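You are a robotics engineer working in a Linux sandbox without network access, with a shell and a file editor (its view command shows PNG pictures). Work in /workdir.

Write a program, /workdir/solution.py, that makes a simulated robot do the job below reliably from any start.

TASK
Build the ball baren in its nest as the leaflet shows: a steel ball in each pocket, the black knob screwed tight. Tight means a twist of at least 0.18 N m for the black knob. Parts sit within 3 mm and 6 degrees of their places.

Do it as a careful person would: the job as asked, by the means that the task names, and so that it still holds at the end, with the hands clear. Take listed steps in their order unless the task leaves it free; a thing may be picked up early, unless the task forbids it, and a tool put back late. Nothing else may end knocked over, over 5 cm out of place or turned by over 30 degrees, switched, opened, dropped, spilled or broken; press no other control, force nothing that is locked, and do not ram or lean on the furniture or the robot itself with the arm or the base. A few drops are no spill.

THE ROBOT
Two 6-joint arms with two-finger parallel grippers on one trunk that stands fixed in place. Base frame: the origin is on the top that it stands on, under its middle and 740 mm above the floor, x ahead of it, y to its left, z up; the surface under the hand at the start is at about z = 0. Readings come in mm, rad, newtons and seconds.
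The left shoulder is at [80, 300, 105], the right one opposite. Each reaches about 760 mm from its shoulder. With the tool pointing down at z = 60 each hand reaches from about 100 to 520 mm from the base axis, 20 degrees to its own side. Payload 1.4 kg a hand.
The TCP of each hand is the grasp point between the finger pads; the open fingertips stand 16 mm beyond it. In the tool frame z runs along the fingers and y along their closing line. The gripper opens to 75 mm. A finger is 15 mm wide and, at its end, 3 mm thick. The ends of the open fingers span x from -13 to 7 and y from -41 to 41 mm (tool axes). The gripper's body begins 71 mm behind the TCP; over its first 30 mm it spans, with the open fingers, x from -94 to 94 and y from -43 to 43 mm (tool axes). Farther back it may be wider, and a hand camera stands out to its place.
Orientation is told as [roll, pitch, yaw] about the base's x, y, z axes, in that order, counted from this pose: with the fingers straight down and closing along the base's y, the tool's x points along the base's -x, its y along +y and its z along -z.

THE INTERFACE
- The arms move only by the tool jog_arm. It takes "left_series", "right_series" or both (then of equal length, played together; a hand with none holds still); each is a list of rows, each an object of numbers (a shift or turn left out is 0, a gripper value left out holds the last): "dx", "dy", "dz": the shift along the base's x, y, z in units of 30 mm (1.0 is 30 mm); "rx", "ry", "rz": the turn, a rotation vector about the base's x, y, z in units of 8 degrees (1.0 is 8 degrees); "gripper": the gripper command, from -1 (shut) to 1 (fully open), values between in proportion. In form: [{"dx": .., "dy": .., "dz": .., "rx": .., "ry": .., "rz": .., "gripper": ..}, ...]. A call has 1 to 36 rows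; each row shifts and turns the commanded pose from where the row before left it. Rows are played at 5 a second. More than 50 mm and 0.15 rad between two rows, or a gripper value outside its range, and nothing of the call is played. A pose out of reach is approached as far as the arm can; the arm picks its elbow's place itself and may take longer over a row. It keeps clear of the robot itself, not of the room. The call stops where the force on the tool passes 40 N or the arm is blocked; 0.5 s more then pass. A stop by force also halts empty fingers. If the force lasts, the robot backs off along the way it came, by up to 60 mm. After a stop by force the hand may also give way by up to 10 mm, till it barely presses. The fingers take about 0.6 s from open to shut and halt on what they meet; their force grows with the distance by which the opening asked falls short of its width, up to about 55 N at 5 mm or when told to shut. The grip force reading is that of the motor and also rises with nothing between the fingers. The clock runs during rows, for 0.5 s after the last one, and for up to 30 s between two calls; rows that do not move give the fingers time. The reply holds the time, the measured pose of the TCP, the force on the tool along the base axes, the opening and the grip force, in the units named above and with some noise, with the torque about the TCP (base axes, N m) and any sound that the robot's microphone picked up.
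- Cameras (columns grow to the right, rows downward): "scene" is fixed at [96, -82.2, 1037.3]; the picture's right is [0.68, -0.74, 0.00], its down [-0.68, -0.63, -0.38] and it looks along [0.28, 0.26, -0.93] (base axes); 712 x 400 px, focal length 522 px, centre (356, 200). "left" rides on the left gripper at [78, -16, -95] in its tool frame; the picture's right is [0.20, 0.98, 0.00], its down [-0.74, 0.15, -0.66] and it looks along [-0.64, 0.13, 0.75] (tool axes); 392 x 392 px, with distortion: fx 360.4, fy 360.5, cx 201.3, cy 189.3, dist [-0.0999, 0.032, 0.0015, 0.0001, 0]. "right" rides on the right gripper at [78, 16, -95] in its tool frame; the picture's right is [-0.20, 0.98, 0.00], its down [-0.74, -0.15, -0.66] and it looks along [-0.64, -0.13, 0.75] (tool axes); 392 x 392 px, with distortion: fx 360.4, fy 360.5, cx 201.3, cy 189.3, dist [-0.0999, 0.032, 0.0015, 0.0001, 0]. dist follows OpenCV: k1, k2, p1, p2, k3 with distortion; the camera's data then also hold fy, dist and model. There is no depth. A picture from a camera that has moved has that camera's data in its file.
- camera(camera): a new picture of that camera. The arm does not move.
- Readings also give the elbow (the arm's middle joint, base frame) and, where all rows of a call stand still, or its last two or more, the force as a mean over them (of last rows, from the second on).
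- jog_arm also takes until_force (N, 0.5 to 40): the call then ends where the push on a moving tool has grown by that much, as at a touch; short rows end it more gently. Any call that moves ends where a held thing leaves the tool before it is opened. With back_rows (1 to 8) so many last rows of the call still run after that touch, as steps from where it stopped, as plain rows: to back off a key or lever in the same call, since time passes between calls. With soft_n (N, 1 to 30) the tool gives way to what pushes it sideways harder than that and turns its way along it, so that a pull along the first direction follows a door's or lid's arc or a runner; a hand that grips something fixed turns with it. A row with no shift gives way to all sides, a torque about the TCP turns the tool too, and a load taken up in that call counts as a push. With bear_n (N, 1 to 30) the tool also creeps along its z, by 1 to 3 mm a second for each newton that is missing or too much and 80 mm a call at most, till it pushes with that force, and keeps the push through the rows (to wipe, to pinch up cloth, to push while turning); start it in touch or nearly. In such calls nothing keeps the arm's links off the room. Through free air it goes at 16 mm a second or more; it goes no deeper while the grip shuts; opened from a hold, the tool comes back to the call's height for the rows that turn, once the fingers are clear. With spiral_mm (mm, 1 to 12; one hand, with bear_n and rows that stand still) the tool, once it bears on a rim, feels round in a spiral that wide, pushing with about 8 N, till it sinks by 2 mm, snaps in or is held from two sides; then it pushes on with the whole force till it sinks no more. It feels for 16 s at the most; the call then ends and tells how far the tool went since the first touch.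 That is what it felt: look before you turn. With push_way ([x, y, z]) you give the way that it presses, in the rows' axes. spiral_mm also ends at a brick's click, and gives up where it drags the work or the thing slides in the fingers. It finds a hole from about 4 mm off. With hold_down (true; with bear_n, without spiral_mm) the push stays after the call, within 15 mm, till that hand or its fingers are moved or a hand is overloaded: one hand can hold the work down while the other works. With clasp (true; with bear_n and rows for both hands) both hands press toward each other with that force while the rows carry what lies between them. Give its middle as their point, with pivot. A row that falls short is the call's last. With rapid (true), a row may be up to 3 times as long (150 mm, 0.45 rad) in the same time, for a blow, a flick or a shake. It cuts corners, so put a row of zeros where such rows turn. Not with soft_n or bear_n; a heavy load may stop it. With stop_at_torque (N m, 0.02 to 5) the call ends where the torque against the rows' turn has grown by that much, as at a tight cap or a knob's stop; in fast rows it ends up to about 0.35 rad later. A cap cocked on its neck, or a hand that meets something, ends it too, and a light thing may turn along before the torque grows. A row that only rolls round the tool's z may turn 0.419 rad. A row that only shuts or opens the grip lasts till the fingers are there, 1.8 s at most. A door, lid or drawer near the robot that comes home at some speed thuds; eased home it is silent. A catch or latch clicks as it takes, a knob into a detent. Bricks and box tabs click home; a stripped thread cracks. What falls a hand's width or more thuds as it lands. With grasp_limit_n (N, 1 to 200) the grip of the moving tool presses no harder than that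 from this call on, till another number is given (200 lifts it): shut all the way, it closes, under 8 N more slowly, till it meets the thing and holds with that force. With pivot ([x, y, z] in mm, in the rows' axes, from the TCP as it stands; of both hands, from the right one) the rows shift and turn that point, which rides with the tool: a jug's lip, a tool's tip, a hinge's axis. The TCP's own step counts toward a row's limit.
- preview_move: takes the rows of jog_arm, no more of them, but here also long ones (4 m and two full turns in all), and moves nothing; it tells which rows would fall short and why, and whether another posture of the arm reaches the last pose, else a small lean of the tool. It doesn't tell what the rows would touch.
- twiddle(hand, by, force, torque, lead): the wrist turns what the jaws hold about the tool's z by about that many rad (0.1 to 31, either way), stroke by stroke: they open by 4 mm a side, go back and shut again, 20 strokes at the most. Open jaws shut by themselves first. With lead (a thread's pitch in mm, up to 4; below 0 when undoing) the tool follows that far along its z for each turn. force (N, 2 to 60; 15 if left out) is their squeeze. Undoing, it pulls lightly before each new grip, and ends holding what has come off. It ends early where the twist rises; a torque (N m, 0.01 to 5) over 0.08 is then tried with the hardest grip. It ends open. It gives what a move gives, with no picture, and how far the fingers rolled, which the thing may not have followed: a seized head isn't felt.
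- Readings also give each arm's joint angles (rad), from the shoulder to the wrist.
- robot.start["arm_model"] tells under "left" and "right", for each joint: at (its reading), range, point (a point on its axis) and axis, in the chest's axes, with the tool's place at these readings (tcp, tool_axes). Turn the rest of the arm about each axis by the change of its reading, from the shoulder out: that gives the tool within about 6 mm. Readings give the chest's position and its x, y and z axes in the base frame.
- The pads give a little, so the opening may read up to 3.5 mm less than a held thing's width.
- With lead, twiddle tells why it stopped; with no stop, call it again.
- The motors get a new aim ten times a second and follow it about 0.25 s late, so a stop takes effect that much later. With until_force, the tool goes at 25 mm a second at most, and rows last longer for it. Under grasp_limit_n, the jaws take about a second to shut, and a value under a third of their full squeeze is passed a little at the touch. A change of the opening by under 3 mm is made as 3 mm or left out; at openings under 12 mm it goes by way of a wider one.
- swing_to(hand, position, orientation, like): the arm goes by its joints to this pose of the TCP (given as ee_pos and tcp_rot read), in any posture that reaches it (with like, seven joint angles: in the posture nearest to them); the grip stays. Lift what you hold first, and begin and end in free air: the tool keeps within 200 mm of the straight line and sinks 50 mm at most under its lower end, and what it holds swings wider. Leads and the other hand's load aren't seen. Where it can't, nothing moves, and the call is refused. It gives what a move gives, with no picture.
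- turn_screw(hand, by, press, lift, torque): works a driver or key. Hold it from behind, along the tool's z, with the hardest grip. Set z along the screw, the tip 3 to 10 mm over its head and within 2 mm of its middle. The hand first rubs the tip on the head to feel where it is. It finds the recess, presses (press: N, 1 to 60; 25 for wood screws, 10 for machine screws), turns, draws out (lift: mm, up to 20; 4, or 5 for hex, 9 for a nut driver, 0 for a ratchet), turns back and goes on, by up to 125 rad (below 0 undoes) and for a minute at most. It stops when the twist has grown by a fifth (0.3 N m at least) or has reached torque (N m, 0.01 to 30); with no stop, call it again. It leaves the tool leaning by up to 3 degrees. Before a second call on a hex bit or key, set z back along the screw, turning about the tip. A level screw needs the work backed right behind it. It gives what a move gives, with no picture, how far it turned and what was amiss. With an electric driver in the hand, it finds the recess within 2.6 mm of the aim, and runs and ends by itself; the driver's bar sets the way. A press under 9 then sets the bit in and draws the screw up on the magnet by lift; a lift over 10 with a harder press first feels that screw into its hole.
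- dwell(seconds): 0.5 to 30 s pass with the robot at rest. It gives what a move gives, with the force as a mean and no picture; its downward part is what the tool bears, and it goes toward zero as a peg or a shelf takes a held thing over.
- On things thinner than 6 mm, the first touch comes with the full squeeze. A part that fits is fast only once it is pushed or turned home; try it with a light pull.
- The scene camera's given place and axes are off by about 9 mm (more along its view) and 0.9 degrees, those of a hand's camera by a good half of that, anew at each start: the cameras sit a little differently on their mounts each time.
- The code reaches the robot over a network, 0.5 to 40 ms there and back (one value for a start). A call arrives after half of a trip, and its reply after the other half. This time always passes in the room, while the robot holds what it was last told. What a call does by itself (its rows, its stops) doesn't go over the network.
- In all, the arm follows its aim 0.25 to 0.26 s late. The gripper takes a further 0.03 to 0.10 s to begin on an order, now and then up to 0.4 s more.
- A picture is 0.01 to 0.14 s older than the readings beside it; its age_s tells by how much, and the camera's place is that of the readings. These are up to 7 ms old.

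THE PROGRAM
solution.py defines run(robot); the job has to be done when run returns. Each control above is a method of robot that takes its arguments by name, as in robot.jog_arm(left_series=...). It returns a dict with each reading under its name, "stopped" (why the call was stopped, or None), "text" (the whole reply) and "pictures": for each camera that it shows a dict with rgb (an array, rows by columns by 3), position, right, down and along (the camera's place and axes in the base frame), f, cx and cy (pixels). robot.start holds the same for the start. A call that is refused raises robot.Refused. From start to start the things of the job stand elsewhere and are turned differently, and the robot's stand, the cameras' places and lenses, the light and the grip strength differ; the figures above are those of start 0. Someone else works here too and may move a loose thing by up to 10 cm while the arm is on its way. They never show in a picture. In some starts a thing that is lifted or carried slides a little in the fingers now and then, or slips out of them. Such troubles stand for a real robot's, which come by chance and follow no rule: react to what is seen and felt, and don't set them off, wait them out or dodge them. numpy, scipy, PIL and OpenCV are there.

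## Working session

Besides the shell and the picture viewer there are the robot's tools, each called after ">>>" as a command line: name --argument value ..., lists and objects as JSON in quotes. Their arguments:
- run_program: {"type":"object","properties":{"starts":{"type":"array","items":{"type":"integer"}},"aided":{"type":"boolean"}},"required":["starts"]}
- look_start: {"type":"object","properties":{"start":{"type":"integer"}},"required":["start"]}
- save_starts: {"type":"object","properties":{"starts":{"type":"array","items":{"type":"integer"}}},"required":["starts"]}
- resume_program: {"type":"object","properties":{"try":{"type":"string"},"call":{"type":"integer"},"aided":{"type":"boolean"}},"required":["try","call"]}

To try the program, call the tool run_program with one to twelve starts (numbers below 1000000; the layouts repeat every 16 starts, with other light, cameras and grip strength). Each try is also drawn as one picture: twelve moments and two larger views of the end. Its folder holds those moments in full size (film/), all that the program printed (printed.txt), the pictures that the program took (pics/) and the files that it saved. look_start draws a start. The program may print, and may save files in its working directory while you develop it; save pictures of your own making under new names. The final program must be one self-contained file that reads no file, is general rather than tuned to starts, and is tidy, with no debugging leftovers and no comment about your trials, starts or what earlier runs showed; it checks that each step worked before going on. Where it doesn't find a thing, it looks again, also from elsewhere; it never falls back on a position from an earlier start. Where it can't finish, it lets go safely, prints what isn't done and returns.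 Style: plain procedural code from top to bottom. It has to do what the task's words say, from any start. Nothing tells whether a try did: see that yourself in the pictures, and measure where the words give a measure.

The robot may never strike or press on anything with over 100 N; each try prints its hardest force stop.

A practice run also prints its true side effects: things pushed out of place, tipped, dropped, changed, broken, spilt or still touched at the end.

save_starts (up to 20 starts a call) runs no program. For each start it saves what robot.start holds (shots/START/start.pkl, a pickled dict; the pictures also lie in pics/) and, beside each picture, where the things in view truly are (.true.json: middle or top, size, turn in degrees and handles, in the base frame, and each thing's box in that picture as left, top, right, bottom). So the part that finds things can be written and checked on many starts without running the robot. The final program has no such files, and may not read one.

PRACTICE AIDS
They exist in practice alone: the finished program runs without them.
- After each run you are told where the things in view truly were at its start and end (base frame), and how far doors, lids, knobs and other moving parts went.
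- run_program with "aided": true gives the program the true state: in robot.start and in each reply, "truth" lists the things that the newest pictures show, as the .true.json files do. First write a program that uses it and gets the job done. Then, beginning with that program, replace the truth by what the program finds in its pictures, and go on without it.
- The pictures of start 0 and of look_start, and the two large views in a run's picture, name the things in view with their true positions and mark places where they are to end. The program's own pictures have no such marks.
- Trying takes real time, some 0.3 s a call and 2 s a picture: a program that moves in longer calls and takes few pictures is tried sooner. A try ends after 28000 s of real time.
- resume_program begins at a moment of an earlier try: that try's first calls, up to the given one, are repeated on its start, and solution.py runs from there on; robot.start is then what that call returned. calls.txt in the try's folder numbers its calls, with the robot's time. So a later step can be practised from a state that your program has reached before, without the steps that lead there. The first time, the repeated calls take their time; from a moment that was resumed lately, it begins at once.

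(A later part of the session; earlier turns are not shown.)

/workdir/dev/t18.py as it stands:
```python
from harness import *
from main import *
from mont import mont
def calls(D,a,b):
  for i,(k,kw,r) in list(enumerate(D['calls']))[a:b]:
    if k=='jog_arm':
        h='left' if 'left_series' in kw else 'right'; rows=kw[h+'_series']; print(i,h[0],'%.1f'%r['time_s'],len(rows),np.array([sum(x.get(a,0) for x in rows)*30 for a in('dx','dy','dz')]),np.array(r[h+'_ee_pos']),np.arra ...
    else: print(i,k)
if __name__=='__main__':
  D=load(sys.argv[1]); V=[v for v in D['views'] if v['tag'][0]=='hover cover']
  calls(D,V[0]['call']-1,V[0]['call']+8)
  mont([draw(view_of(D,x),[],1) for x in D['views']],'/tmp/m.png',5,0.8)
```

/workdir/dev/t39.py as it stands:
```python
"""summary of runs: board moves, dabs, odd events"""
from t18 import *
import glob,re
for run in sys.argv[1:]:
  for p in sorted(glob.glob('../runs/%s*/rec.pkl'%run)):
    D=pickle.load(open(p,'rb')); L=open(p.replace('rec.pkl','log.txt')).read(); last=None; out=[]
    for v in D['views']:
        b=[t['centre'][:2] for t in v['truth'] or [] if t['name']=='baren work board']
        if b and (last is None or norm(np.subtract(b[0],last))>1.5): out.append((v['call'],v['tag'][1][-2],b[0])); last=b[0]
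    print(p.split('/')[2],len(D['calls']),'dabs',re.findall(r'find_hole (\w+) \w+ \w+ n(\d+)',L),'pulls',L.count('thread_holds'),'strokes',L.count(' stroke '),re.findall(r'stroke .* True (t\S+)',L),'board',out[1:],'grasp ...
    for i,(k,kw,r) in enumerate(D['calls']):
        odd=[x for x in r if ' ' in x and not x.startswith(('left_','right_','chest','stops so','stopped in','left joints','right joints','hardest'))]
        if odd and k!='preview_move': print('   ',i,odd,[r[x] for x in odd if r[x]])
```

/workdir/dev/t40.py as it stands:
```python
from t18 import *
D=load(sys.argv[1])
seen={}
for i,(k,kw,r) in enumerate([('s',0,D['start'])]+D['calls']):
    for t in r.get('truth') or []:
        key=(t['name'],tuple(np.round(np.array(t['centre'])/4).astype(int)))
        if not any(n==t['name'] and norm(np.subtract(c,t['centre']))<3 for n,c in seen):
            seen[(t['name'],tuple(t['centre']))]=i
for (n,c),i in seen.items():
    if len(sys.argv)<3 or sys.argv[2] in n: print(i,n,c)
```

>>> run_program --starts '[49,53,54,63,50,57]' --aided true

```text
start 49: the program ran to its end; ended at 807 s after 459 calls; force stops 0; side effects: none; picture: runs/036_start49/film.png
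truly, at the start (base frame, mm): steel ball middle [218.0, 153.0, 17.0], turned -54.0 degrees; steel ball middle [174.0, 159.0, 8.0], turned -88.0 degrees; steel ball middle [202.0, 246.0, 17.0], turned -178.0 degrees; steel ball middle [240.0, 259.0, 17.0], turned -90.0 degrees; steel ball middle [403.0, 255.0, 17.0], turned -77.0 degrees; steel ball middle [326.0, 306.0, 17.0], turned 152.0 degrees; steel ball middle [318.0, 266.0, 17.0], turned -73.0 degrees; steel ball middle [293.0, 352.0, 8.0], turned 15.0 degrees; white thrust disc middle [373.0, 118.0, 16.0], turned 88.0 degrees; red cushion ring middle [470.0, 279.0, 12.0], turned 78.0 degrees; beech cover middle [399.0, -222.0, 28.0], turned 94.0 degrees; brass collar middle [167.0, 16.0, 4.0], turned -179.0 degrees; black knob middle [294.0, -151.0, 25.0], turned -90.0 degrees; yellow t-shirt middle [422.0, -497.0, 35.0], its own corners (two of the hem, then the upper outer ends) [[345.0, -504.0, 5.0], [417.0, -495.0, 6.0], [473.0, -598.0, 5.0], [368.0, -422.0, 5.0]], the middle of its top edge [508.0, -521.0, 9.0], 21% lying open; washing tub middle [420.0, -510.0, 43.0], turned -90.0 degrees; baren work board middle [325.0, -10.0, 10.0], turned -90.0 degrees
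truly, at the end (base frame, mm): steel ball middle [267.0, -9.0, 20.0], turned 42.0 degrees; steel ball middle [277.0, 14.0, 20.0], turned -141.0 degrees; white thrust disc middle [299.0, -9.0, 35.0], turned 65.0 degrees; red cushion ring middle [298.0, -9.0, 37.0], turned 3.0 degrees; beech cover middle [299.0, -9.0, 41.0], turned 121.0 degrees; brass collar middle [300.0, -10.0, 64.0], turned -126.0 degrees; black knob middle [300.0, -10.0, 83.0], turned 9.0 degrees; yellow t-shirt middle [422.0, -497.0, 35.0], its own corners (two of the hem, then the upper outer ends) [[345.0, -504.0, 5.0], [417.0, -495.0, 6.0], [473.0, -598.0, 5.0], [368.0, -422.0, 5.0]], the middle of its top edge [508.0, -521.0, 9.0], 21% lying open; washing tub middle [420.0, -510.0, 43.0], turned -90.0 degrees; ball plate middle [300.0, -10.0, 44.0], turned -92.0 degrees; baren work board middle [325.0, -10.0, 10.0], turned -90.0 degrees
The ball baren is built and its knob is tight.
cpu 46 s

start 53: the program ran to its end; ended at 1121 s after 743 calls; force stops 0; side effects: none; picture: runs/036_start53/film.png
truly, at the start (base frame, mm): steel ball middle [238.0, -10.0, 17.0], turned 146.0 degrees; steel ball middle [293.0, -23.0, 17.0], turned -157.0 degrees; steel ball middle [224.0, 135.0, 8.0], turned -159.0 degrees; steel ball middle [306.0, 122.0, 17.0], turned 154.0 degrees; steel ball middle [446.0, 187.0, 17.0], turned 169.0 degrees; steel ball middle [342.0, 159.0, 17.0], turned 115.0 degrees; steel ball middle [368.0, 213.0, 17.0], turned 85.0 degrees; steel ball middle [469.0, 238.0, 8.0], turned 139.0 degrees; white thrust disc middle [470.0, -86.0, 16.0], turned -70.0 degrees; red cushion ring middle [508.0, 177.0, 14.0], turned 40.0 degrees; beech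 cover middle [453.0, -266.0, 28.0], turned 134.0 degrees; brass collar middle [269.0, -123.0, 13.0], turned -80.0 degrees; black knob middle [167.0, -181.0, 16.0], turned 2.0 degrees; ball plate middle [350.0, -110.0, 44.0], turned -90.0 degrees; baren work board middle [375.0, -110.0, 10.0], turned -90.0 degrees; ball baren leaflet middle [638.0, -110.0, 133.0], turned -90.0 degrees
truly, at the end (base frame, mm): beech cover middle [349.0, -110.0, 41.0], turned 162.0 degrees; black knob middle [349.0, -110.0, 83.0], turned 37.0 degrees; ball plate middle [349.0, -110.0, 44.0], turned -92.0 degrees; yellow t-shirt middle [472.0, -597.0, 35.0], its own corners (two of the hem, then the upper outer ends) [[395.0, -604.0, 5.0], [467.0, -595.0, 6.0], [523.0, -698.0, 5.0], [418.0, -522.0, 5.0]], the middle of its top edge [558.0, -621.0, 9.0], 21% lying open; baren work board middle [375.0, -110.0, 10.0], turned -90.0 degrees; washing tub middle [470.0, -610.0, 43.0], turned -90.0 degrees
99 examine right False ball [240 142   8] t0 s0.83 err [-0.7  0.2  0. ] t0
129 grasp ball None w30.3
276 look_again ['disc', 'ring', 'cover', 'collar', 'knob', 'ball']
345 measure_grip ring [3.6 0.  0.5] [ 1.1  1.6 -0. ]
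434 examine left False knob [ 69 115  22] t96 s0.79 err [-116.  286.    6.] t0
438 find_on_stud None None 
487 look_again ['knob']
570 find_on_stud None None 
619 look_again ['knob']
661 measure_grip knob [-1.7 -0.1  2.5] [-0.5 -1.7  0.4]
The ball baren is built and its knob is tight.
cpu 94 s

start 54: the program ran to its end; ended at 947 s after 617 calls; force stops 0; side effects: none; picture: runs/036_start54/film.png
truly, at the start (base frame, mm): steel ball middle [232.0, 128.0, 17.0], turned -75.0 degrees; steel ball middle [188.0, 145.0, 17.0], turned -33.0 degrees; steel ball middle [207.0, 314.0, 17.0], turned -94.0 degrees; steel ball middle [188.0, 237.0, 17.0], turned -4.0 degrees; steel ball middle [353.0, 405.0, 8.0], turned -170.0 degrees; steel ball middle [364.0, 325.0, 17.0], turned 107.0 degrees; steel ball middle [300.0, 405.0, 8.0], turned -70.0 degrees; steel ball middle [405.0, 278.0, 17.0], turned 36.0 degrees; white thrust disc middle [422.0, 199.0, 16.0], turned 12.0 degrees; red cushion ring middle [424.0, 335.0, 14.0], turned -159.0 degrees; beech cover middle [370.0, -120.0, 28.0], turned -90.0 degrees; brass collar middle [141.0, -25.0, 4.0], turned 19.0 degrees; black knob middle [159.0, 82.0, 18.0], turned -47.0 degrees; yellow t-shirt middle [422.0, -447.0, 35.0], its own corners (two of the hem, then the upper outer ends) [[345.0, -454.0, 5.0], [417.0, -445.0, 6.0], [473.0, -548.0, 5.0], [368.0, -372.0, 5.0]], the middle of its top edge [508.0, -471.0, 9.0], 21% lying open; washing tub middle [420.0, -460.0, 43.0], turned -90.0 degrees; baren work board middle [325.0, 40.0, 10.0], turned -90.0 degrees
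truly, at the end (base frame, mm): beech cover middle [301.0, 40.0, 42.0], turned -62.0 degrees; brass collar middle [301.0, 40.0, 64.0], turned -9.0 degrees; black knob middle [301.0, 40.0, 84.0], turned -138.0 degrees; yellow t-shirt middle [422.0, -447.0, 35.0], its own corners (two of the hem, then the upper outer ends) [[345.0, -454.0, 5.0], [417.0, -445.0, 6.0], [473.0, -548.0, 5.0], [368.0, -372.0, 5.0]], the middle of its top edge [508.0, -471.0, 9.0], 21% lying open; washing tub middle [420.0, -460.0, 43.0], turned -90.0 degrees; ball plate middle [301.0, 40.0, 45.0], turned -92.0 degrees; baren work board middle [325.0, 40.0, 10.0], turned -90.0 degrees
81 examine left False ball [318 405   8] t0 s0.86 err [ 0.3  3.8 -0. ] t0
261 look_again ['disc', 'ring', 'cover', 'collar', 'knob', 'ball']
506 set_aside right knob [237 138  25] t0 s0.00
The ball baren is built and its knob is tight.
cpu 64 s

start 63: the program ran to its end; ended at 839 s after 532 calls; force stops 0; side effects: none; picture: runs/036_start63/film.png
truly, at the start (base frame, mm): steel ball middle [214.0, 71.0, 17.0], turned -157.0 degrees; steel ball middle [166.0, 47.0, 8.0], turned 141.0 degrees; steel ball middle [207.0, 144.0, 17.0], turned -89.0 degrees; steel ball middle [240.0, 209.0, 17.0], turned -90.0 degrees; steel ball middle [477.0, 203.0, 8.0], turned 154.0 degrees; steel ball middle [421.0, 196.0, 17.0], turned -164.0 degrees; steel ball middle [268.0, 49.0, 17.0], turned -44.0 degrees; steel ball middle [293.0, 226.0, 17.0], turned -130.0 degrees; white thrust disc middle [344.0, 80.0, 16.0], turned -96.0 degrees; red cushion ring middle [287.0, 301.0, 10.0], turned 117.0 degrees; beech cover middle [405.0, -281.0, 28.0], turned 160.0 degrees; brass collar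 middle [219.0, -307.0, 13.0], turned 73.0 degrees; black knob middle [121.0, -147.0, 16.0], turned 33.0 degrees; yellow t-shirt middle [422.0, -547.0, 35.0], its own corners (two of the hem, then the upper outer ends) [[345.0, -554.0, 5.0], [417.0, -545.0, 6.0], [473.0, -648.0, 5.0], [368.0, -472.0, 5.0]], the middle of its top edge [508.0, -571.0, 9.0], 21% lying open; baren work board middle [325.0, -60.0, 10.0], turned -90.0 degrees; ball plate middle [300.0, -60.0, 44.0], turned -90.0 degrees
truly, at the end (base frame, mm): steel ball middle [277.0, -36.0, 20.0], turned 44.0 degrees; white thrust disc middle [299.0, -60.0, 35.0], turned -106.0 degrees; red cushion ring middle [299.0, -61.0, 37.0], turned 149.0 degrees; beech cover middle [299.0, -60.0, 41.0], turned -163.0 degrees; black knob middle [299.0, -60.0, 83.0], turned 102.0 degrees; yellow t-shirt middle [422.0, -547.0, 35.0], its own corners (two of the hem, then the upper outer ends) [[345.0, -554.0, 5.0], [417.0, -545.0, 6.0], [473.0, -648.0, 5.0], [368.0, -472.0, 5.0]], the middle of its top edge [508.0, -571.0, 9.0], 21% lying open; washing tub middle [420.0, -560.0, 43.0], turned -90.0 degrees; ball plate middle [299.0, -60.0, 44.0], turned -92.0 degrees; baren work board middle [324.0, -60.0, 10.0], turned -90.0 degrees
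164 grasp ball None w30.4
The ball baren is built and its knob is tight.
cpu 48 s

start 50: the program ran to its end; ended at 917 s after 612 calls; force stops 0; side effects: none; picture: runs/036_start50/film.png
truly, at the start (base frame, mm): steel ball middle [178.0, 200.0, 17.0], turned -80.0 degrees; steel ball middle [117.0, 179.0, 8.0], turned 28.0 degrees; steel ball middle [219.0, 290.0, 17.0], turned -55.0 degrees; steel ball middle [338.0, 377.0, 17.0], turned 120.0 degrees; steel ball middle [333.0, 415.0, 17.0], turned 13.0 degrees; steel ball middle [404.0, 345.0, 17.0], turned -114.0 degrees; steel ball middle [399.0, 403.0, 17.0], turned -112.0 degrees; white thrust disc middle [371.0, 180.0, 16.0], turned -95.0 degrees; beech cover middle [339.0, -61.0, 28.0], turned -173.0 degrees; brass collar middle [136.0, -36.0, 13.0], turned -166.0 degrees; black knob middle [192.0, -116.0, 25.0], turned -141.0 degrees; yellow t-shirt middle [372.0, -397.0, 35.0], its own corners (two of the hem, then the upper outer ends) [[295.0, -404.0, 5.0], [367.0, -395.0, 6.0], [423.0, -498.0, 5.0], [318.0, -322.0, 5.0]], the middle of its top edge [458.0, -421.0, 9.0], 21% lying open; washing tub middle [370.0, -410.0, 43.0], turned -90.0 degrees; ball baren leaflet middle [545.0, 95.0, 133.0], turned -91.0 degrees; baren work board middle [275.0, 90.0, 10.0], turned -90.0 degrees; ball plate middle [250.0, 90.0, 44.0], turned -90.0 degrees
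truly, at the end (base frame, mm): beech cover middle [251.0, 89.0, 41.0], turned -163.0 degrees; brass collar middle [251.0, 89.0, 64.0], turned -155.0 degrees; black knob middle [250.0, 90.0, 83.0], turned -95.0 degrees; yellow t-shirt middle [372.0, -397.0, 35.0], its own corners (two of the hem, then the upper outer ends) [[295.0, -404.0, 5.0], [367.0, -395.0, 6.0], [423.0, -498.0, 5.0], [318.0, -322.0, 5.0]], the middle of its top edge [458.0, -421.0, 9.0], 21% lying open; washing tub middle [370.0, -410.0, 43.0], turned -90.0 degrees; ball plate middle [250.0, 90.0, 44.0], turned -92.0 degrees; baren work board middle [275.0, 90.0, 10.0], turned -90.0 degrees; ball baren leaflet middle [545.0, 95.0, 133.0], turned -91.0 degrees
212 examine left False ball [405 335   8] t0 s0.22 err [150.4 228.4 -12. ] t28
266 look_again ['disc', 'ring', 'cover', 'collar', 'knob', 'ball']
354 measure_grip ring [ 3.5 -0.  -1.5] [-0.8  0.4 -0.1]
517 measure_grip knob [-0.8 -0.1  3.2] [ 0.8 -1.   0.5]
The ball baren is built and its knob is tight.
cpu 67 s

start 57: the program ran to its end; ended at 868 s after 490 calls; force stops 0; side effects: none; picture: runs/036_start57/film.png
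truly, at the start (base frame, mm): steel ball middle [343.0, 119.0, 17.0], turned -7.0 degrees; steel ball middle [260.0, 199.0, 17.0], turned -47.0 degrees; steel ball middle [249.0, 250.0, 17.0], turned -149.0 degrees; steel ball middle [254.0, 304.0, 17.0], turned 46.0 degrees; steel ball middle [411.0, 309.0, 17.0], turned -61.0 degrees; steel ball middle [338.0, 346.0, 17.0], turned -85.0 degrees; steel ball middle [468.0, 292.0, 17.0], turned -36.0 degrees; steel ball middle [385.0, 365.0, 17.0], turned -22.0 degrees; white thrust disc middle [467.0, 186.0, 16.0], turned -10.0 degrees; red cushion ring middle [451.0, 385.0, 12.0], turned 16.0 degrees; beech cover middle [441.0, -101.0, 28.0], turned -73.0 degrees; brass collar middle [362.0, -219.0, 13.0], turned -53.0 degrees; black knob middle [251.0, -193.0, 25.0], turned -164.0 degrees; yellow t-shirt middle [472.0, -447.0, 35.0], its own corners (two of the hem, then the upper outer ends) [[395.0, -454.0, 5.0], [467.0, -445.0, 6.0], [523.0, -548.0, 5.0], [418.0, -372.0, 5.0]], the middle of its top edge [558.0, -471.0, 9.0], 21% lying open; washing tub middle [470.0, -460.0, 43.0], turned -90.0 degrees; ball plate middle [350.0, 40.0, 44.0], turned -90.0 degrees
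truly, at the end (base frame, mm): beech cover middle [351.0, 40.0, 41.0], turned -57.0 degrees; brass collar middle [351.0, 40.0, 64.0], turned -20.0 degrees; black knob middle [350.0, 40.0, 83.0], turned -173.0 degrees; yellow t-shirt middle [472.0, -447.0, 35.0], its own corners (two of the hem, then the upper outer ends) [[395.0, -454.0, 5.0], [467.0, -445.0, 6.0], [523.0, -548.0, 5.0], [418.0, -372.0, 5.0]], the middle of its top edge [558.0, -471.0, 9.0], 21% lying open; washing tub middle [470.0, -460.0, 43.0], turned -90.0 degrees; ball plate middle [350.0, 40.0, 44.0], turned -92.0 degrees; baren work board middle [375.0, 40.0, 10.0], turned -90.0 degrees
The ball baren is built and its knob is tight.
cpu 47 s
```

```bash
cd /workdir; cp dev/main.py solution.py; cd dev; python3 t39.py 036 | cut -c1-330
```

```text
036_start49 459 dabs [] pulls 1 strokes 10 ['t0.64'] board [] grasps 8
    108 ['every row is in reach'] []
    110 ['every row is in reach'] []
    113 ['every row is in reach'] []
    145 ['every row is in reach'] []
    148 ['every row is in reach'] []
    151 ['every row is in reach'] []
    167 ['every row is in reach'] []
    306 ['left hand would fall short'] ['row 6, 7, 8, 9, 10 (row 6: the arm would meet the other arm; short by 53.0 mm and 0.332 rad; another posture of the arm reaches the last pose)']
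    307 ['left hand would fall short'] ['row 6, 7, 8, 9, 10 (row 6: the arm would meet the other arm; short by 44.0 mm and 0.279 rad; another posture of the arm reaches the last pose)']
    308 ['left hand would fall short'] ['row 6, 7, 8, 9, 10 (row 6: the arm would meet the other arm; short by 63.0 mm and 0.384 rad; another posture of the arm reaches the last pose)']
    309 ['left hand would fall short'] ['row 7, 8, 9, 10, 11 (row 7: the arm would meet the other arm; short by 67.0 mm and 0.384 rad; another posture of the arm reaches the last pose)']
    310 ['every row is in reach'] []
    312 ['every row is in reach'] []
    315 ['left hand would fall short'] ['row 8, 9, 10, 11 (row 8: the arm would meet the other arm; short by 34.0 mm and 0.192 rad; no clear posture reaches the last pose from here; it does with the tool turned by [-0.244, -0.454, 0.035] rad about the base axes)']
    316 ['left hand would fall short'] ['row 7, 8, 9, 10 (row 7: the arm would meet the other arm; short by 31.0 mm and 0.175 rad; no clear posture reaches the last pose from here)']
    317 ['left hand would fall short'] ['row 7, 8, 9, 10 (row 7: the arm would meet the other arm; short by 8.0 mm and 0.052 rad; no clear posture reaches the last pose from here)']
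    318 ['left hand would fall short'] ['row 8, 9, 10, 11 (row 8: the arm would meet the other arm; short by 17.0 mm and 0.087 rad; no clear posture reaches the last pose from here)']
    319 ['left hand would fall short'] ['row 8, 9, 10, 11 (row 8: the arm would meet the other arm; short by 48.0 mm and 0.262 rad; no clear posture reaches the last pose from here)']
    320 ['left hand would fall short'] ['row 7, 8, 9, 10 (row 7: the arm would meet the other arm; short by 48.0 mm and 0.279 rad; no clear posture reaches the last pose from here; it does with the tool turned by [-0.367, -0.384, 0.0] rad about the base axes)']
    321 ['every row is in reach'] []
036_start50 612 dabs [] pulls 1 strokes 10 ['t0.65'] board [] grasps 8
    95 ['every row is in reach'] []
    98 ['every row is in reach'] []
    101 ['every row is in reach'] []
    148 ['every row is in reach'] []
    151 ['every row is in reach'] []
    154 ['every row is in reach'] []
    168 ['every row is in reach'] []
    170 ['every row is in reach'] []
    266 ['left hand would fall short'] ["row 5 (row 5: the arm would meet the robot's body; short by 31.0 mm and 0.0 rad; no clear posture reaches the last pose from here; it does with the tool turned by [-0.175, 0.192, -0.035] rad about the base axes)"]
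    267 ['left hand would fall short'] ["row 5 (row 5: the arm would meet the robot's body; short by 37.0 mm and 0.0 rad; no clear posture reaches the last pose from here; it does with the tool turned by [-0.349, 0.367, -0.105] rad about the base axes)"]
    268 ['left hand would fall short'] ["row 5 (row 5: the arm would meet the robot's body; short by 22.0 mm and 0.0 rad; no clear posture reaches the last pose from here; it does with the tool turned by [-0.262, 0.017, 0.017] rad about the base axes)"]
    269 ['left hand would fall short'] ["row 6, 7 (row 6: the arm would meet the robot's body; short by 23.0 mm and 0.035 rad; no clear posture reaches the last pose from here)"]
    270 ['left hand would fall short'] ["row 6, 7 (row 6: the arm would meet the robot's body; short by 17.0 mm and 0.017 rad; no clear posture reaches the last pose from here)"]
    271 ['left hand would fall short'] ["row 6, 7 (row 6: the arm would meet the robot's body; short by 16.0 mm and 0.052 rad; no clear posture reaches the last pose from here)"]
    272 ['left hand would fall short'] ["row 5 (row 5: the arm would meet the robot's body; short by 9.0 mm and 0.0 rad; no clear posture reaches the last pose from here; it does with the tool turned by [-0.157, -0.175, 0.14] rad about the base axes)"]
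    273 ['left hand would fall short'] ["row 5, 6 (row 5: the arm would meet the robot's body; short by 13.0 mm and 0.017 rad; no clear posture reaches the last pose from here)"]
    274 ['left hand would fall short'] ["row 5, 6 (row 5: the arm would meet the robot's body; short by 9.0 mm and 0.017 rad; no clear posture reaches the last pose from here)"]
    275 ['left hand would fall short'] ["row 5, 6 (row 5: the arm would meet the robot's body; short by 6.0 mm and 0.0 rad; no clear posture reaches the last pose from here)"]
    276 ['left hand would fall short'] ["row 5 (row 5: the arm would meet the robot's body; short by 9.0 mm and 0.0 rad; no clear posture reaches the last pose from here; it does with the tool turned by [-0.262, 0.017, 0.035] rad about the base axes)"]
    277 ['left hand would fall short'] ["row 6 (row 6: the arm would meet the robot's body; short by 37.0 mm and 0.0 rad; no clear posture reaches the last pose from here)"]
    278 ['left hand would fall short'] ["row 7, 8, 9 (row 7: the arm would meet the robot's body; short by 5.0 mm and 0.087 rad; no clear posture reaches the last pose from here)"]
    279 ['left hand would fall short'] ["row 7, 8, 9 (row 7: the arm would meet the robot's body; short by 9.0 mm and 0.14 rad; no clear posture reaches the last pose from here)"]
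    280 ['left hand would fall short'] ["row 7, 8 (row 7: the arm would meet the robot's body; short by 48.0 mm and 0.122 rad; no clear posture reaches the last pose from here)"]
    281 ['left hand would fall short'] ["row 6, 7 (row 6: the arm would meet the robot's body; short by 18.0 mm and 0.035 rad; no clear posture reaches the last pose from here)"]
    282 ['left hand would fall short'] ["row 7, 8 (row 7: the arm would meet the robot's body; short by 48.0 mm and 0.14 rad; no clear posture reaches the last pose from here)"]
    283 ['left hand would fall short'] ["row 6, 7 (row 6: the arm would meet the robot's body; short by 23.0 mm and 0.035 rad; no clear posture reaches the last pose from here)"]
    284 ['every row is in reach'] []
    286 ['every row is in reach'] []
    290 ['every row is in reach'] []
    293 ['left hand would fall short'] ["row 6 (row 6: the arm would meet the robot's body; short by 7.0 mm and 0.0 rad; no clear posture reaches the last pose from here; it does with the tool turned by [-0.175, 0.192, -0.052] rad about the base axes)"]
    294 ['left hand would fall short'] ["row 6, 7 (row 6: the arm would meet the robot's body; short by 9.0 mm and 0.017 rad; no clear posture reaches the last pose from here)"]
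    295 ['every row is in reach'] []
    391 ['every row is in reach'] []
    392 ['right hand would fall short'] ['row 5, 6, 7 (row 5: the arm would meet the other arm; short by 56.0 mm and 0.175 rad; another posture of the arm reaches the last pose)']
    393 ['right hand would fall short'] ['row 5, 6, 7 (row 5: the arm would meet the other arm; short by 59.0 mm and 0.175 rad; another posture of the arm reaches the last pose)']
    394 ['right hand would fall short'] ['row 6, 7, 8 (row 6: the arm would meet the other arm; short by 60.0 mm and 0.227 rad; another posture of the arm reaches the last pose)']
    395 ['right hand would fall short'] ['row 5, 6, 7 (row 5: the arm would meet the other arm; short by 61.0 mm and 0.192 rad; no clear posture reaches the last pose from here; it does with the tool turned by [-0.087, -0.244, -0.035] rad about the base axes)']
    396 ['right hand would fall short'] ['row 5, 6, 7 (row 5: the arm would meet the other arm; short by 60.0 mm and 0.14 rad; another posture of the arm reaches the last pose)']
    397 ['right hand would fall short'] ['row 7, 8, 9 (row 7: the arm would meet the other arm; short by 63.0 mm and 0.262 rad; another posture of the arm reaches the last pose)']
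    398 ['right hand would fall short'] ['row 5, 6, 7 (row 5: the arm would meet the other arm; short by 60.0 mm and 0.175 rad; no clear posture reaches the last pose from here; it does with the tool turned by [-0.14, -0.209, -0.035] rad about the base axes)']
    399 ['right hand would fall short'] ['row 6, 7, 8 (row 6: the arm would meet the other arm; short by 68.0 mm and 0.262 rad; no clear posture reaches the last pose from here; it does with the tool turned by [-0.017, -0.262, -0.035] rad about the base axes)']
    400 ['right hand would fall short'] ['row 5, 6, 7 (row 5: the arm would meet the other arm; short by 55.0 mm and 0.14 rad; no clear posture reaches the last pose from here; it does with the tool turned by [-0.192, -0.175, -0.035] rad about the base axes)']
    401 ['right hand would fall short'] ['row 7, 8, 9 (row 7: the arm would meet the other arm; short by 73.0 mm and 0.314 rad; another posture of the arm reaches the last pose)']
    402 ['right hand would fall short'] ['row 5, 6, 7 (row 5: the arm would meet the other arm; short by 93.0 mm and 0.297 rad; no clear posture reaches the last pose from here; it does with the tool turned by [-0.087, -0.244, 0.035] rad about the base axes)']
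    403 ['right hand would fall short'] ['row 5, 6, 7 (row 5: the arm would meet the other arm; short by 82.0 mm and 0.227 rad; no clear posture reaches the last pose from here; it does with the tool turned by [-0.279, -0.436, 0.07] rad about the base axes)']
    404 ['right hand would fall short'] ['row 5, 6, 7, 8 (row 5: the arm would meet the other arm; short by 22.0 mm and 0.087 rad; no clear posture reaches the last pose from here; it does with the tool turned by [-0.017, -0.262, 0.035] rad about the base axes)']
    405 ['right hand would fall short'] ['row 5, 6, 7 (row 5: the arm would meet the other arm; short by 62.0 mm and 0.105 rad; another posture of the arm reaches the last pose)']
    406 ['right hand would fall short'] ['row 5, 6, 7 (row 5: the arm would meet the other arm; short by 53.0 mm and 0.105 rad; no clear posture reaches the last pose from here; it does with the tool turned by [0.227, 0.122, 0.035] rad about the base axes)']
    407 ['right hand would fall short'] ['row 5, 6, 7 (row 5: the arm would meet the other arm; short by 71.0 mm and 0.175 rad; no clear posture reaches the last pose from here; it does with the tool turned by [0.384, 0.349, -0.07] rad about the base axes)']
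    408 ['right hand would fall short'] ['row 6, 7, 8, 9 (row 6: the arm would meet the other arm; short by 38.0 mm and 0.157 rad; no clear posture reaches the last pose from here; it does with the tool turned by [0.052, -0.262, 0.035] rad about the base axes)']
    409 ['right hand would fall short'] ['row 5, 6, 7 (row 5: the arm would meet the other arm; short by 85.0 mm and 0.279 rad; no clear posture reaches the last pose from here; it does with the tool turned by [-0.087, -0.244, 0.017] rad about the base axes)']
    410 ['right hand would fall short'] ['row 5, 6, 7 (row 5: the arm would meet the other arm; short by 76.0 mm and 0.209 rad; no clear posture reaches the last pose from here; it does with the tool turned by [0.227, -0.14, 0.0] rad about the base axes)']
    411 ['right hand would fall short'] ['row 5, 6, 7, 8 (row 5: the arm would meet the other arm; short by 12.0 mm and 0.052 rad; no clear posture reaches the last pose from here; it does with the tool turned by [-0.017, -0.262, 0.017] rad about the base axes)']
    412 ['right hand would fall short'] ['row 5, 6, 7 (row 5: the arm would meet the other arm; short by 66.0 mm and 0.157 rad; no clear posture reaches the last pose from here; it does with the tool turned by [0.175, -0.192, 0.0] rad about the base axes)']
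    413 ['right hand would fall short'] ['row 6, 7, 8, 9 (row 6: the arm would meet the other arm; short by 26.0 mm and 0.122 rad; no clear posture reaches the last pose from here; it does with the tool turned by [0.052, -0.262, 0.017] rad about the base axes)']
    414 ['right hand would fall short'] ['row 5, 6, 7 (row 5: the arm would meet the other arm; short by 57.0 mm and 0.105 rad; no clear posture reaches the last pose from here; it does with the tool turned by [0.244, -0.087, 0.0] rad about the base axes)']
    415 ['right hand would fall short'] ['row 8, 9, 10, 11 (row 8: the arm would meet the other arm; short by 14.0 mm and 0.087 rad; another posture of the arm reaches the last pose)']
    416 ['right hand would fall short'] ['row 8, 9, 10, 11 (row 8: the arm would meet the other arm; short by 15.0 mm and 0.087 rad; another posture of the arm reaches the last pose)']
    417 ['right hand would fall short'] ['row 5, 6, 7 (row 5: the arm would meet the other arm; short by 59.0 mm and 0.122 rad; no clear posture reaches the last pose from here; it does with the tool turned by [0.157, 0.489, -0.052] rad about the base axes)']
    418 ['right hand would fall short'] ['row 5, 6, 7 (row 5: the arm would meet the other arm; short by 49.0 mm and 0.157 rad; another posture of the arm reaches the last pose)']
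    419 ['right hand would fall short'] ['row 5, 6, 7 (row 5: the arm would meet the other arm; short by 55.0 mm and 0.157 rad; another posture of the arm reaches the last pose)']
    420 ['right hand would fall short'] ['row 6, 7, 8 (row 6: the arm would meet the other arm; short by 52.0 mm and 0.192 rad; another posture of the arm reaches the last pose)']
    421 ['right hand would fall short'] ['row 5, 6, 7 (row 5: the arm would meet the other arm; short by 60.0 mm and 0.14 rad; another posture of the arm reaches the last pose)']
    422 ['right hand would fall short'] ['row 7, 8, 9 (row 7: the arm would meet the other arm; short by 50.0 mm and 0.209 rad; another posture of the arm reaches the last pose)']
    423 ['right hand would fall short'] ['row 9, 10, 11 (row 9: the arm would meet the other arm; short by 59.0 mm and 0.314 rad; no clear posture reaches the last pose from here; it does with the tool turned by [0.209, -0.14, -0.087] rad about the base axes)']
    424 ['right hand would fall short'] ['row 9, 10, 11 (row 9: the arm would meet the other arm; short by 63.0 mm and 0.367 rad; no clear posture reaches the last pose from here; it does with the tool turned by [0.227, -0.087, -0.087] rad about the base axes)']
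    425 ['right hand would fall short'] ['row 5, 6, 7 (row 5: the arm would meet the other arm; short by 67.0 mm and 0.14 rad; another posture of the arm reaches the last pose)']
    426 ['right hand would fall short'] ['row 5, 6, 7, 8 (row 5: the arm would meet the other arm; short by 30.0 mm and 0.105 rad; no clear posture reaches the last pose from here; it does with the tool turned by [-0.087, -0.244, 0.052] rad about the base axes)']
    427 ['right hand would fall short'] ['row 4, 5, 6, 7 (row 4: the arm would meet the other arm; short by 13.0 mm and 0.035 rad; no clear posture reaches the last pose from here; it does with the tool turned by [-0.279, -0.419, 0.105] rad about the base axes)']
< truncated lines 92-308 >
...ure reaches the last pose from here)']
    483 ['left hand would fall short'] ['row 3, 4, 5, 6, 7 (row 3: the arm would meet the other arm; short by 27.0 mm and 0.035 rad; no clear posture reaches the last pose from here)']
    484 ['left hand would fall short'] ['row 3, 4, 5, 6, 7 (row 3: the arm would meet the other arm; short by 27.0 mm and 0.035 rad; no clear posture reaches the last pose from here)']
    485 ['left hand would fall short'] ['row 3, 4, 5, 6, 7 (row 3: the arm would meet the other arm; short by 27.0 mm and 0.035 rad; no clear posture reaches the last pose from here)']
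    486 ['left hand would fall short'] ['row 3, 4, 5, 6, 7 (row 3: the arm would meet the other arm; short by 12.0 mm and 0.035 rad; no clear posture reaches the last pose from here)']
    487 ['left hand would fall short'] ['row 3, 4, 5, 6, 7 (row 3: the arm would meet the other arm; short by 12.0 mm and 0.035 rad; no clear posture reaches the last pose from here)']
    488 ['left hand would fall short'] ['row 3, 4, 5, 6, 7 (row 3: the arm would meet the other arm; short by 12.0 mm and 0.035 rad; no clear posture reaches the last pose from here)']
    489 ['left hand would fall short'] ['row 3, 4, 5, 6, 7 (row 3: the arm would meet the other arm; short by 12.0 mm and 0.035 rad; no clear posture reaches the last pose from here)']
    490 ['every row is in reach'] []
    497 ['every row is in reach'] []
    498 ['every row is in reach'] []
036_start57 490 dabs [] pulls 2 strokes 11 ['t0.61'] board [] grasps 8
    353 ['every row is in reach'] []
    359 ['every row is in reach'] []
    362 ['every row is in reach'] []
036_start63 532 dabs [] pulls 1 strokes 10 ['t0.66'] board [] grasps 9
    96 ['every row is in reach'] []
    97 ['every row is in reach'] []
    99 ['every row is in reach'] []
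    102 ['left hand would fall short'] ['row 7, 8, 9, 10, 11 (row 7: the arm would meet the other arm; short by 55.0 mm and 0.332 rad; no clear posture reaches the last pose from here; it does with the tool turned by [0.454, -0.262, -0.035] rad about the base axes)']
    103 ['left hand would fall short'] ['row 6, 7, 8, 9, 10 (row 6: the arm would meet the other arm; short by 55.0 mm and 0.349 rad; no clear posture reaches the last pose from here; it does with the tool turned by [0.367, -0.367, -0.017] rad about the base axes)']
    104 ['left hand would fall short'] ['row 6, 7, 8, 9, 10, 11 (row 6: the arm would meet the other arm; short by 6.0 mm and 0.035 rad; no clear posture reaches the last pose from here; it does with the tool turned by [0.227, -0.122, 0.0] rad about the base axes)']
    105 ['left hand would fall short'] ['row 6, 7, 8, 9, 10 (row 6: the arm would meet the other arm; short by 63.0 mm and 0.419 rad; no clear posture reaches the last pose from here; it does with the tool turned by [0.192, -0.192, 0.0] rad about the base axes)']
    106 ['left hand would fall short'] ['row 7, 8, 9, 10, 11 (row 7: the arm would meet the other arm; short by 38.0 mm and 0.227 rad; no clear posture reaches the last pose from here; it does with the tool turned by [0.14, -0.506, 0.035] rad about the base axes)']
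    107 ['left hand would fall short'] ['row 6, 7, 8, 9, 10, 11 (row 6: the arm would meet the other arm; short by 13.0 mm and 0.087 rad; no clear posture reaches the last pose from here; it does with the tool turned by [0.227, -0.122, 0.017] rad about the base axes)']
    108 ['left hand would fall short'] ['row 6, 7, 8, 9, 10 (row 6: the arm would meet the other arm; short by 42.0 mm and 0.279 rad; no clear posture reaches the last pose from here; it does with the tool turned by [0.367, -0.367, -0.052] rad about the base axes)']
    109 ['left hand would fall short'] ['row 3, 4, 5, 6, 7 (row 3: the arm would meet the other arm; short by 13.0 mm and 0.017 rad; no clear posture reaches the last pose from here)']
    110 ['left hand would fall short'] ['row 3, 4, 5, 6, 7 (row 3: the arm would meet the other arm; short by 9.0 mm and 0.017 rad; no clear posture reaches the last pose from here)']
    111 ['left hand would fall short'] ['row 3, 4, 5, 6, 7 (row 3: the arm would meet the other arm; short by 21.0 mm and 0.035 rad; no clear posture reaches the last pose from here; it does with the tool turned by [-0.436, -0.262, -0.07] rad about the base axes)']
    112 ['left hand would fall short'] ['row 7, 8, 9, 10, 11 (row 7: the arm would meet the other arm; short by 43.0 mm and 0.244 rad; no clear posture reaches the last pose from here; it does with the tool turned by [0.506, -0.14, 0.0] rad about the base axes)']
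    113 ['every row is in reach'] []
    150 ['every row is in reach'] []
    152 ['every row is in reach'] []
    155 ['every row is in reach'] []
    164 ['every row is in reach'] []
    165 ['every row is in reach'] []
    168 ['every row is in reach'] []
    347 ['every row is in reach'] []
    349 ['every row is in reach'] []
    352 ['every row is in reach'] []
    379 ['right hand would fall short'] ["row 4 (row 4: the arm would meet the robot's body; short by 21.0 mm and 0.0 rad; no clear posture reaches the last pose from here; it does with the tool turned by [-0.262, 0.017, 0.0] rad about the base axes)"]
    380 ['right hand would fall short'] ["row 4 (row 4: the arm would meet the robot's body; short by 21.0 mm and 0.0 rad; no clear posture reaches the last pose from here; it does with the tool turned by [-0.262, 0.017, 0.0] rad about the base axes)"]
    381 ['right hand would fall short'] ["row 4 (row 4: the arm would meet the robot's body; short by 21.0 mm and 0.0 rad; no clear posture reaches the last pose from here; it does with the tool turned by [-0.262, 0.017, 0.0] rad about the base axes)"]
    382 ['right hand would fall short'] ["row 4 (row 4: the arm would meet the robot's body; short by 21.0 mm and 0.0 rad; no clear posture reaches the last pose from here; it does with the tool turned by [-0.262, 0.017, 0.0] rad about the base axes)"]
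    383 ['right hand would fall short'] ["row 4 (row 4: the arm would meet the robot's body; short by 21.0 mm and 0.0 rad; no clear posture reaches the last pose from here; it does with the tool turned by [-0.262, 0.017, 0.0] rad about the base axes)"]
    384 ['right hand would fall short'] ["row 4 (row 4: the arm would meet the robot's body; short by 21.0 mm and 0.0 rad; no clear posture reaches the last pose from here; it does with the tool turned by [-0.262, 0.017, 0.0] rad about the base axes)"]
    385 ['right hand would fall short'] ["row 4 (row 4: the arm would meet the robot's body; short by 21.0 mm and 0.0 rad; no clear posture reaches the last pose from here; it does with the tool turned by [-0.262, 0.017, 0.0] rad about the base axes)"]
    386 ['right hand would fall short'] ["row 4 (row 4: the arm would meet the robot's body; short by 21.0 mm and 0.0 rad; no clear posture reaches the last pose from here; it does with the tool turned by [-0.262, 0.017, 0.0] rad about the base axes)"]
    387 ['right hand would fall short'] ["row 4 (row 4: the arm would meet the robot's body; short by 21.0 mm and 0.0 rad; no clear posture reaches the last pose from here; it does with the tool turned by [-0.262, 0.017, 0.0] rad about the base axes)"]
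    388 ['right hand would fall short'] ["row 4 (row 4: the arm would meet the robot's body; short by 21.0 mm and 0.0 rad; no clear posture reaches the last pose from here; it does with the tool turned by [-0.262, 0.017, 0.0] rad about the base axes)"]
    389 ['right hand would fall short'] ["row 4 (row 4: the arm would meet the robot's body; short by 21.0 mm and 0.0 rad; no clear posture reaches the last pose from here; it does with the tool turned by [-0.262, 0.017, 0.0] rad about the base axes)"]
    390 ['right hand would fall short'] ["row 4 (row 4: the arm would meet the robot's body; short by 21.0 mm and 0.0 rad; no clear posture reaches the last pose from here; it does with the tool turned by [-0.262, 0.017, 0.0] rad about the base axes)"]
    391 ['right hand would fall short'] ["row 4 (row 4: the arm would meet the robot's body; short by 31.0 mm and 0.0 rad; no clear posture reaches the last pose from here; it does with the tool turned by [-0.262, 0.017, 0.0] rad about the base axes)"]
    392 ['right hand would fall short'] ["row 4 (row 4: the arm would meet the robot's body; short by 31.0 mm and 0.0 rad; no clear posture reaches the last pose from here; it does with the tool turned by [-0.262, 0.017, 0.0] rad about the base axes)"]
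    393 ['right hand would fall short'] ["row 4 (row 4: the arm would meet the robot's body; short by 31.0 mm and 0.0 rad; no clear posture reaches the last pose from here; it does with the tool turned by [-0.262, 0.017, 0.0] rad about the base axes)"]
    394 ['right hand would fall short'] ["row 4 (row 4: the arm would meet the robot's body; short by 31.0 mm and 0.0 rad; no clear posture reaches the last pose from here; it does with the tool turned by [-0.262, 0.017, 0.0] rad about the base axes)"]
    395 ['right hand would fall short'] ["row 4 (row 4: the arm would meet the robot's body; short by 31.0 mm and 0.0 rad; no clear posture reaches the last pose from here; it does with the tool turned by [-0.262, 0.017, 0.0] rad about the base axes)"]
    396 ['right hand would fall short'] ["row 4 (row 4: the arm would meet the robot's body; short by 31.0 mm and 0.0 rad; no clear posture reaches the last pose from here; it does with the tool turned by [-0.262, 0.017, 0.0] rad about the base axes)"]
    397 ['right hand would fall short'] ["row 4 (row 4: the arm would meet the robot's body; short by 31.0 mm and 0.0 rad; no clear posture reaches the last pose from here; it does with the tool turned by [-0.262, 0.017, 0.0] rad about the base axes)"]
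    398 ['right hand would fall short'] ["row 4 (row 4: the arm would meet the robot's body; short by 31.0 mm and 0.0 rad; no clear posture reaches the last pose from here; it does with the tool turned by [-0.262, 0.017, 0.0] rad about the base axes)"]
    399 ['right hand would fall short'] ["row 4 (row 4: the arm would meet the robot's body; short by 31.0 mm and 0.0 rad; no clear posture reaches the last pose from here; it does with the tool turned by [-0.262, 0.017, 0.0] rad about the base axes)"]
    400 ['right hand would fall short'] ["row 4 (row 4: the arm would meet the robot's body; short by 31.0 mm and 0.0 rad; no clear posture reaches the last pose from here; it does with the tool turned by [-0.262, 0.017, 0.0] rad about the base axes)"]
    401 ['right hand would fall short'] ["row 4 (row 4: the arm would meet the robot's body; short by 31.0 mm and 0.0 rad; no clear posture reaches the last pose from here; it does with the tool turned by [-0.262, 0.017, 0.0] rad about the base axes)"]
    402 ['right hand would fall short'] ["row 4 (row 4: the arm would meet the robot's body; short by 31.0 mm and 0.0 rad; no clear posture reaches the last pose from here; it does with the tool turned by [-0.262, 0.017, 0.0] rad about the base axes)"]
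    403 ['right hand would fall short'] ["row 4 (row 4: the arm would meet the robot's body; short by 9.0 mm and 0.0 rad; no clear posture reaches the last pose from here; it does with the tool turned by [-0.209, -0.175, -0.017] rad about the base axes)"]
    404 ['right hand would fall short'] ["row 4 (row 4: the arm would meet the robot's body; short by 9.0 mm and 0.0 rad; no clear posture reaches the last pose from here; it does with the tool turned by [-0.209, -0.175, -0.017] rad about the base axes)"]
    405 ['right hand would fall short'] ["row 4 (row 4: the arm would meet the robot's body; short by 9.0 mm and 0.0 rad; no clear posture reaches the last pose from here; it does with the tool turned by [-0.209, -0.175, -0.017] rad about the base axes)"]
    406 ['right hand would fall short'] ["row 4 (row 4: the arm would meet the robot's body; short by 9.0 mm and 0.0 rad; no clear posture reaches the last pose from here; it does with the tool turned by [-0.209, -0.175, -0.017] rad about the base axes)"]
    407 ['right hand would fall short'] ["row 4 (row 4: the arm would meet the robot's body; short by 9.0 mm and 0.0 rad; no clear posture reaches the last pose from here; it does with the tool turned by [-0.209, -0.175, -0.017] rad about the base axes)"]
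    408 ['right hand would fall short'] ["row 4 (row 4: the arm would meet the robot's body; short by 9.0 mm and 0.0 rad; no clear posture reaches the last pose from here; it does with the tool turned by [-0.209, -0.175, -0.017] rad about the base axes)"]
    409 ['right hand would fall short'] ["row 4 (row 4: the arm would meet the robot's body; short by 9.0 mm and 0.0 rad; no clear posture reaches the last pose from here; it does with the tool turned by [-0.209, -0.175, -0.017] rad about the base axes)"]
    410 ['right hand would fall short'] ["row 4 (row 4: the arm would meet the robot's body; short by 9.0 mm and 0.0 rad; no clear posture reaches the last pose from here; it does with the tool turned by [-0.209, -0.175, -0.017] rad about the base axes)"]
    411 ['right hand would fall short'] ["row 4 (row 4: the arm would meet the robot's body; short by 9.0 mm and 0.0 rad; no clear posture reaches the last pose from here; it does with the tool turned by [-0.209, -0.175, -0.017] rad about the base axes)"]
    412 ['right hand would fall short'] ["row 4 (row 4: the arm would meet the robot's body; short by 9.0 mm and 0.0 rad; no clear posture reaches the last pose from here; it does with the tool turned by [-0.209, -0.175, -0.017] rad about the base axes)"]
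    413 ['right hand would fall short'] ["row 4 (row 4: the arm would meet the robot's body; short by 9.0 mm and 0.0 rad; no clear posture reaches the last pose from here; it does with the tool turned by [-0.209, -0.175, -0.017] rad about the base axes)"]
    414 ['right hand would fall short'] ["row 4 (row 4: the arm would meet the robot's body; short by 9.0 mm and 0.0 rad; no clear posture reaches the last pose from here; it does with the tool turned by [-0.209, -0.175, -0.017] rad about the base axes)"]
    415 ['every row is in reach'] []
    417 ['every row is in reach'] []
    422 ['every row is in reach'] []
    425 ['left hand would fall short'] ['row 6, 7, 8, 9 (row 6: the arm would meet the other arm; short by 42.0 mm and 0.07 rad; no clear posture reaches the last pose from here; it does with the tool turned by [-0.262, -0.436, 0.122] rad about the base axes)']
    426 ['left hand would fall short'] ['row 6, 7, 8, 9 (row 6: the arm would meet the other arm; short by 42.0 mm and 0.07 rad; no clear posture reaches the last pose from here; it does with the tool turned by [-0.262, -0.436, 0.122] rad about the base axes)']
    427 ['every row is in reach'] []
```

```bash
cd /workdir/dev; cmp main.py ../solution.py; sed -i "s/        if odd: print/        if odd and k!='preview_move': print/" t39.py; grep -n -E "take_stock|knob|look_again" ../runs/036_start53/log.txt | grep -v -E "sight_knob|stroke|measure_grip" | cut -c1-230 | sed 's/ball \[[^]]*\] t0 s[0-9.]*;*//g'; python3 t40.py 036_start53 knob | head -8
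```

```text
3:77 take_stock disc [490 -78  16] t0 s0.88; ring [528 189  14] t0 s1.05; cover [ 475 -259   27] t0 s0.90; collar [ 289 -116   13] t0 s1.03; knob [ 188 -180   16] t0 s0.77;  
48:276 take_stock disc [490 -78  16] t0 s0.97; ring [527 184  14] t0 s1.19; cover [ 475 -258   28] t0 s0.92; collar [ 288 -117   13] t0 s1.01; knob [ 69 115  22] t96 s0.79; 
49:276 look_again ['disc', 'ring', 'cover', 'collar', 'knob', 'ball']
111:425 plan_hold knob left yaw 5 lean -40 roll 0
112:434 examine left False knob [ 69 115  22] t96 s0.79 err [-116.  286.    6.] t0
114:487 take_stock knob [  3 106  19] t60 s0.72
115:487 look_again ['knob']
117:619 take_stock knob [ 186 -177   15] t0 s0.84
118:619 look_again ['knob']
119:620 plan_hold knob right yaw 18 lean 5 roll 0
120:630 examine right True knob [ 187 -176   15] t0 s0.83 err [  3.5 -10.5  -0.8] t0
121:631 plan_hold knob right yaw 17 lean 5 roll 0
122:637 grasp knob [ 0.6  0.2 29.4] w42.9
0 black knob (167.0, -181.0, 16.0)
638 black knob (169.0, -180.0, 34.0)
639 black knob (351.0, -113.0, 102.0)
641 black knob (350.0, -110.0, 100.0)
642 black knob (349.0, -113.0, 99.0)
644 black knob (351.0, -111.0, 94.0)
647 black knob (350.0, -112.0, 91.0)
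656 black knob (350.0, -109.0, 90.0)
```

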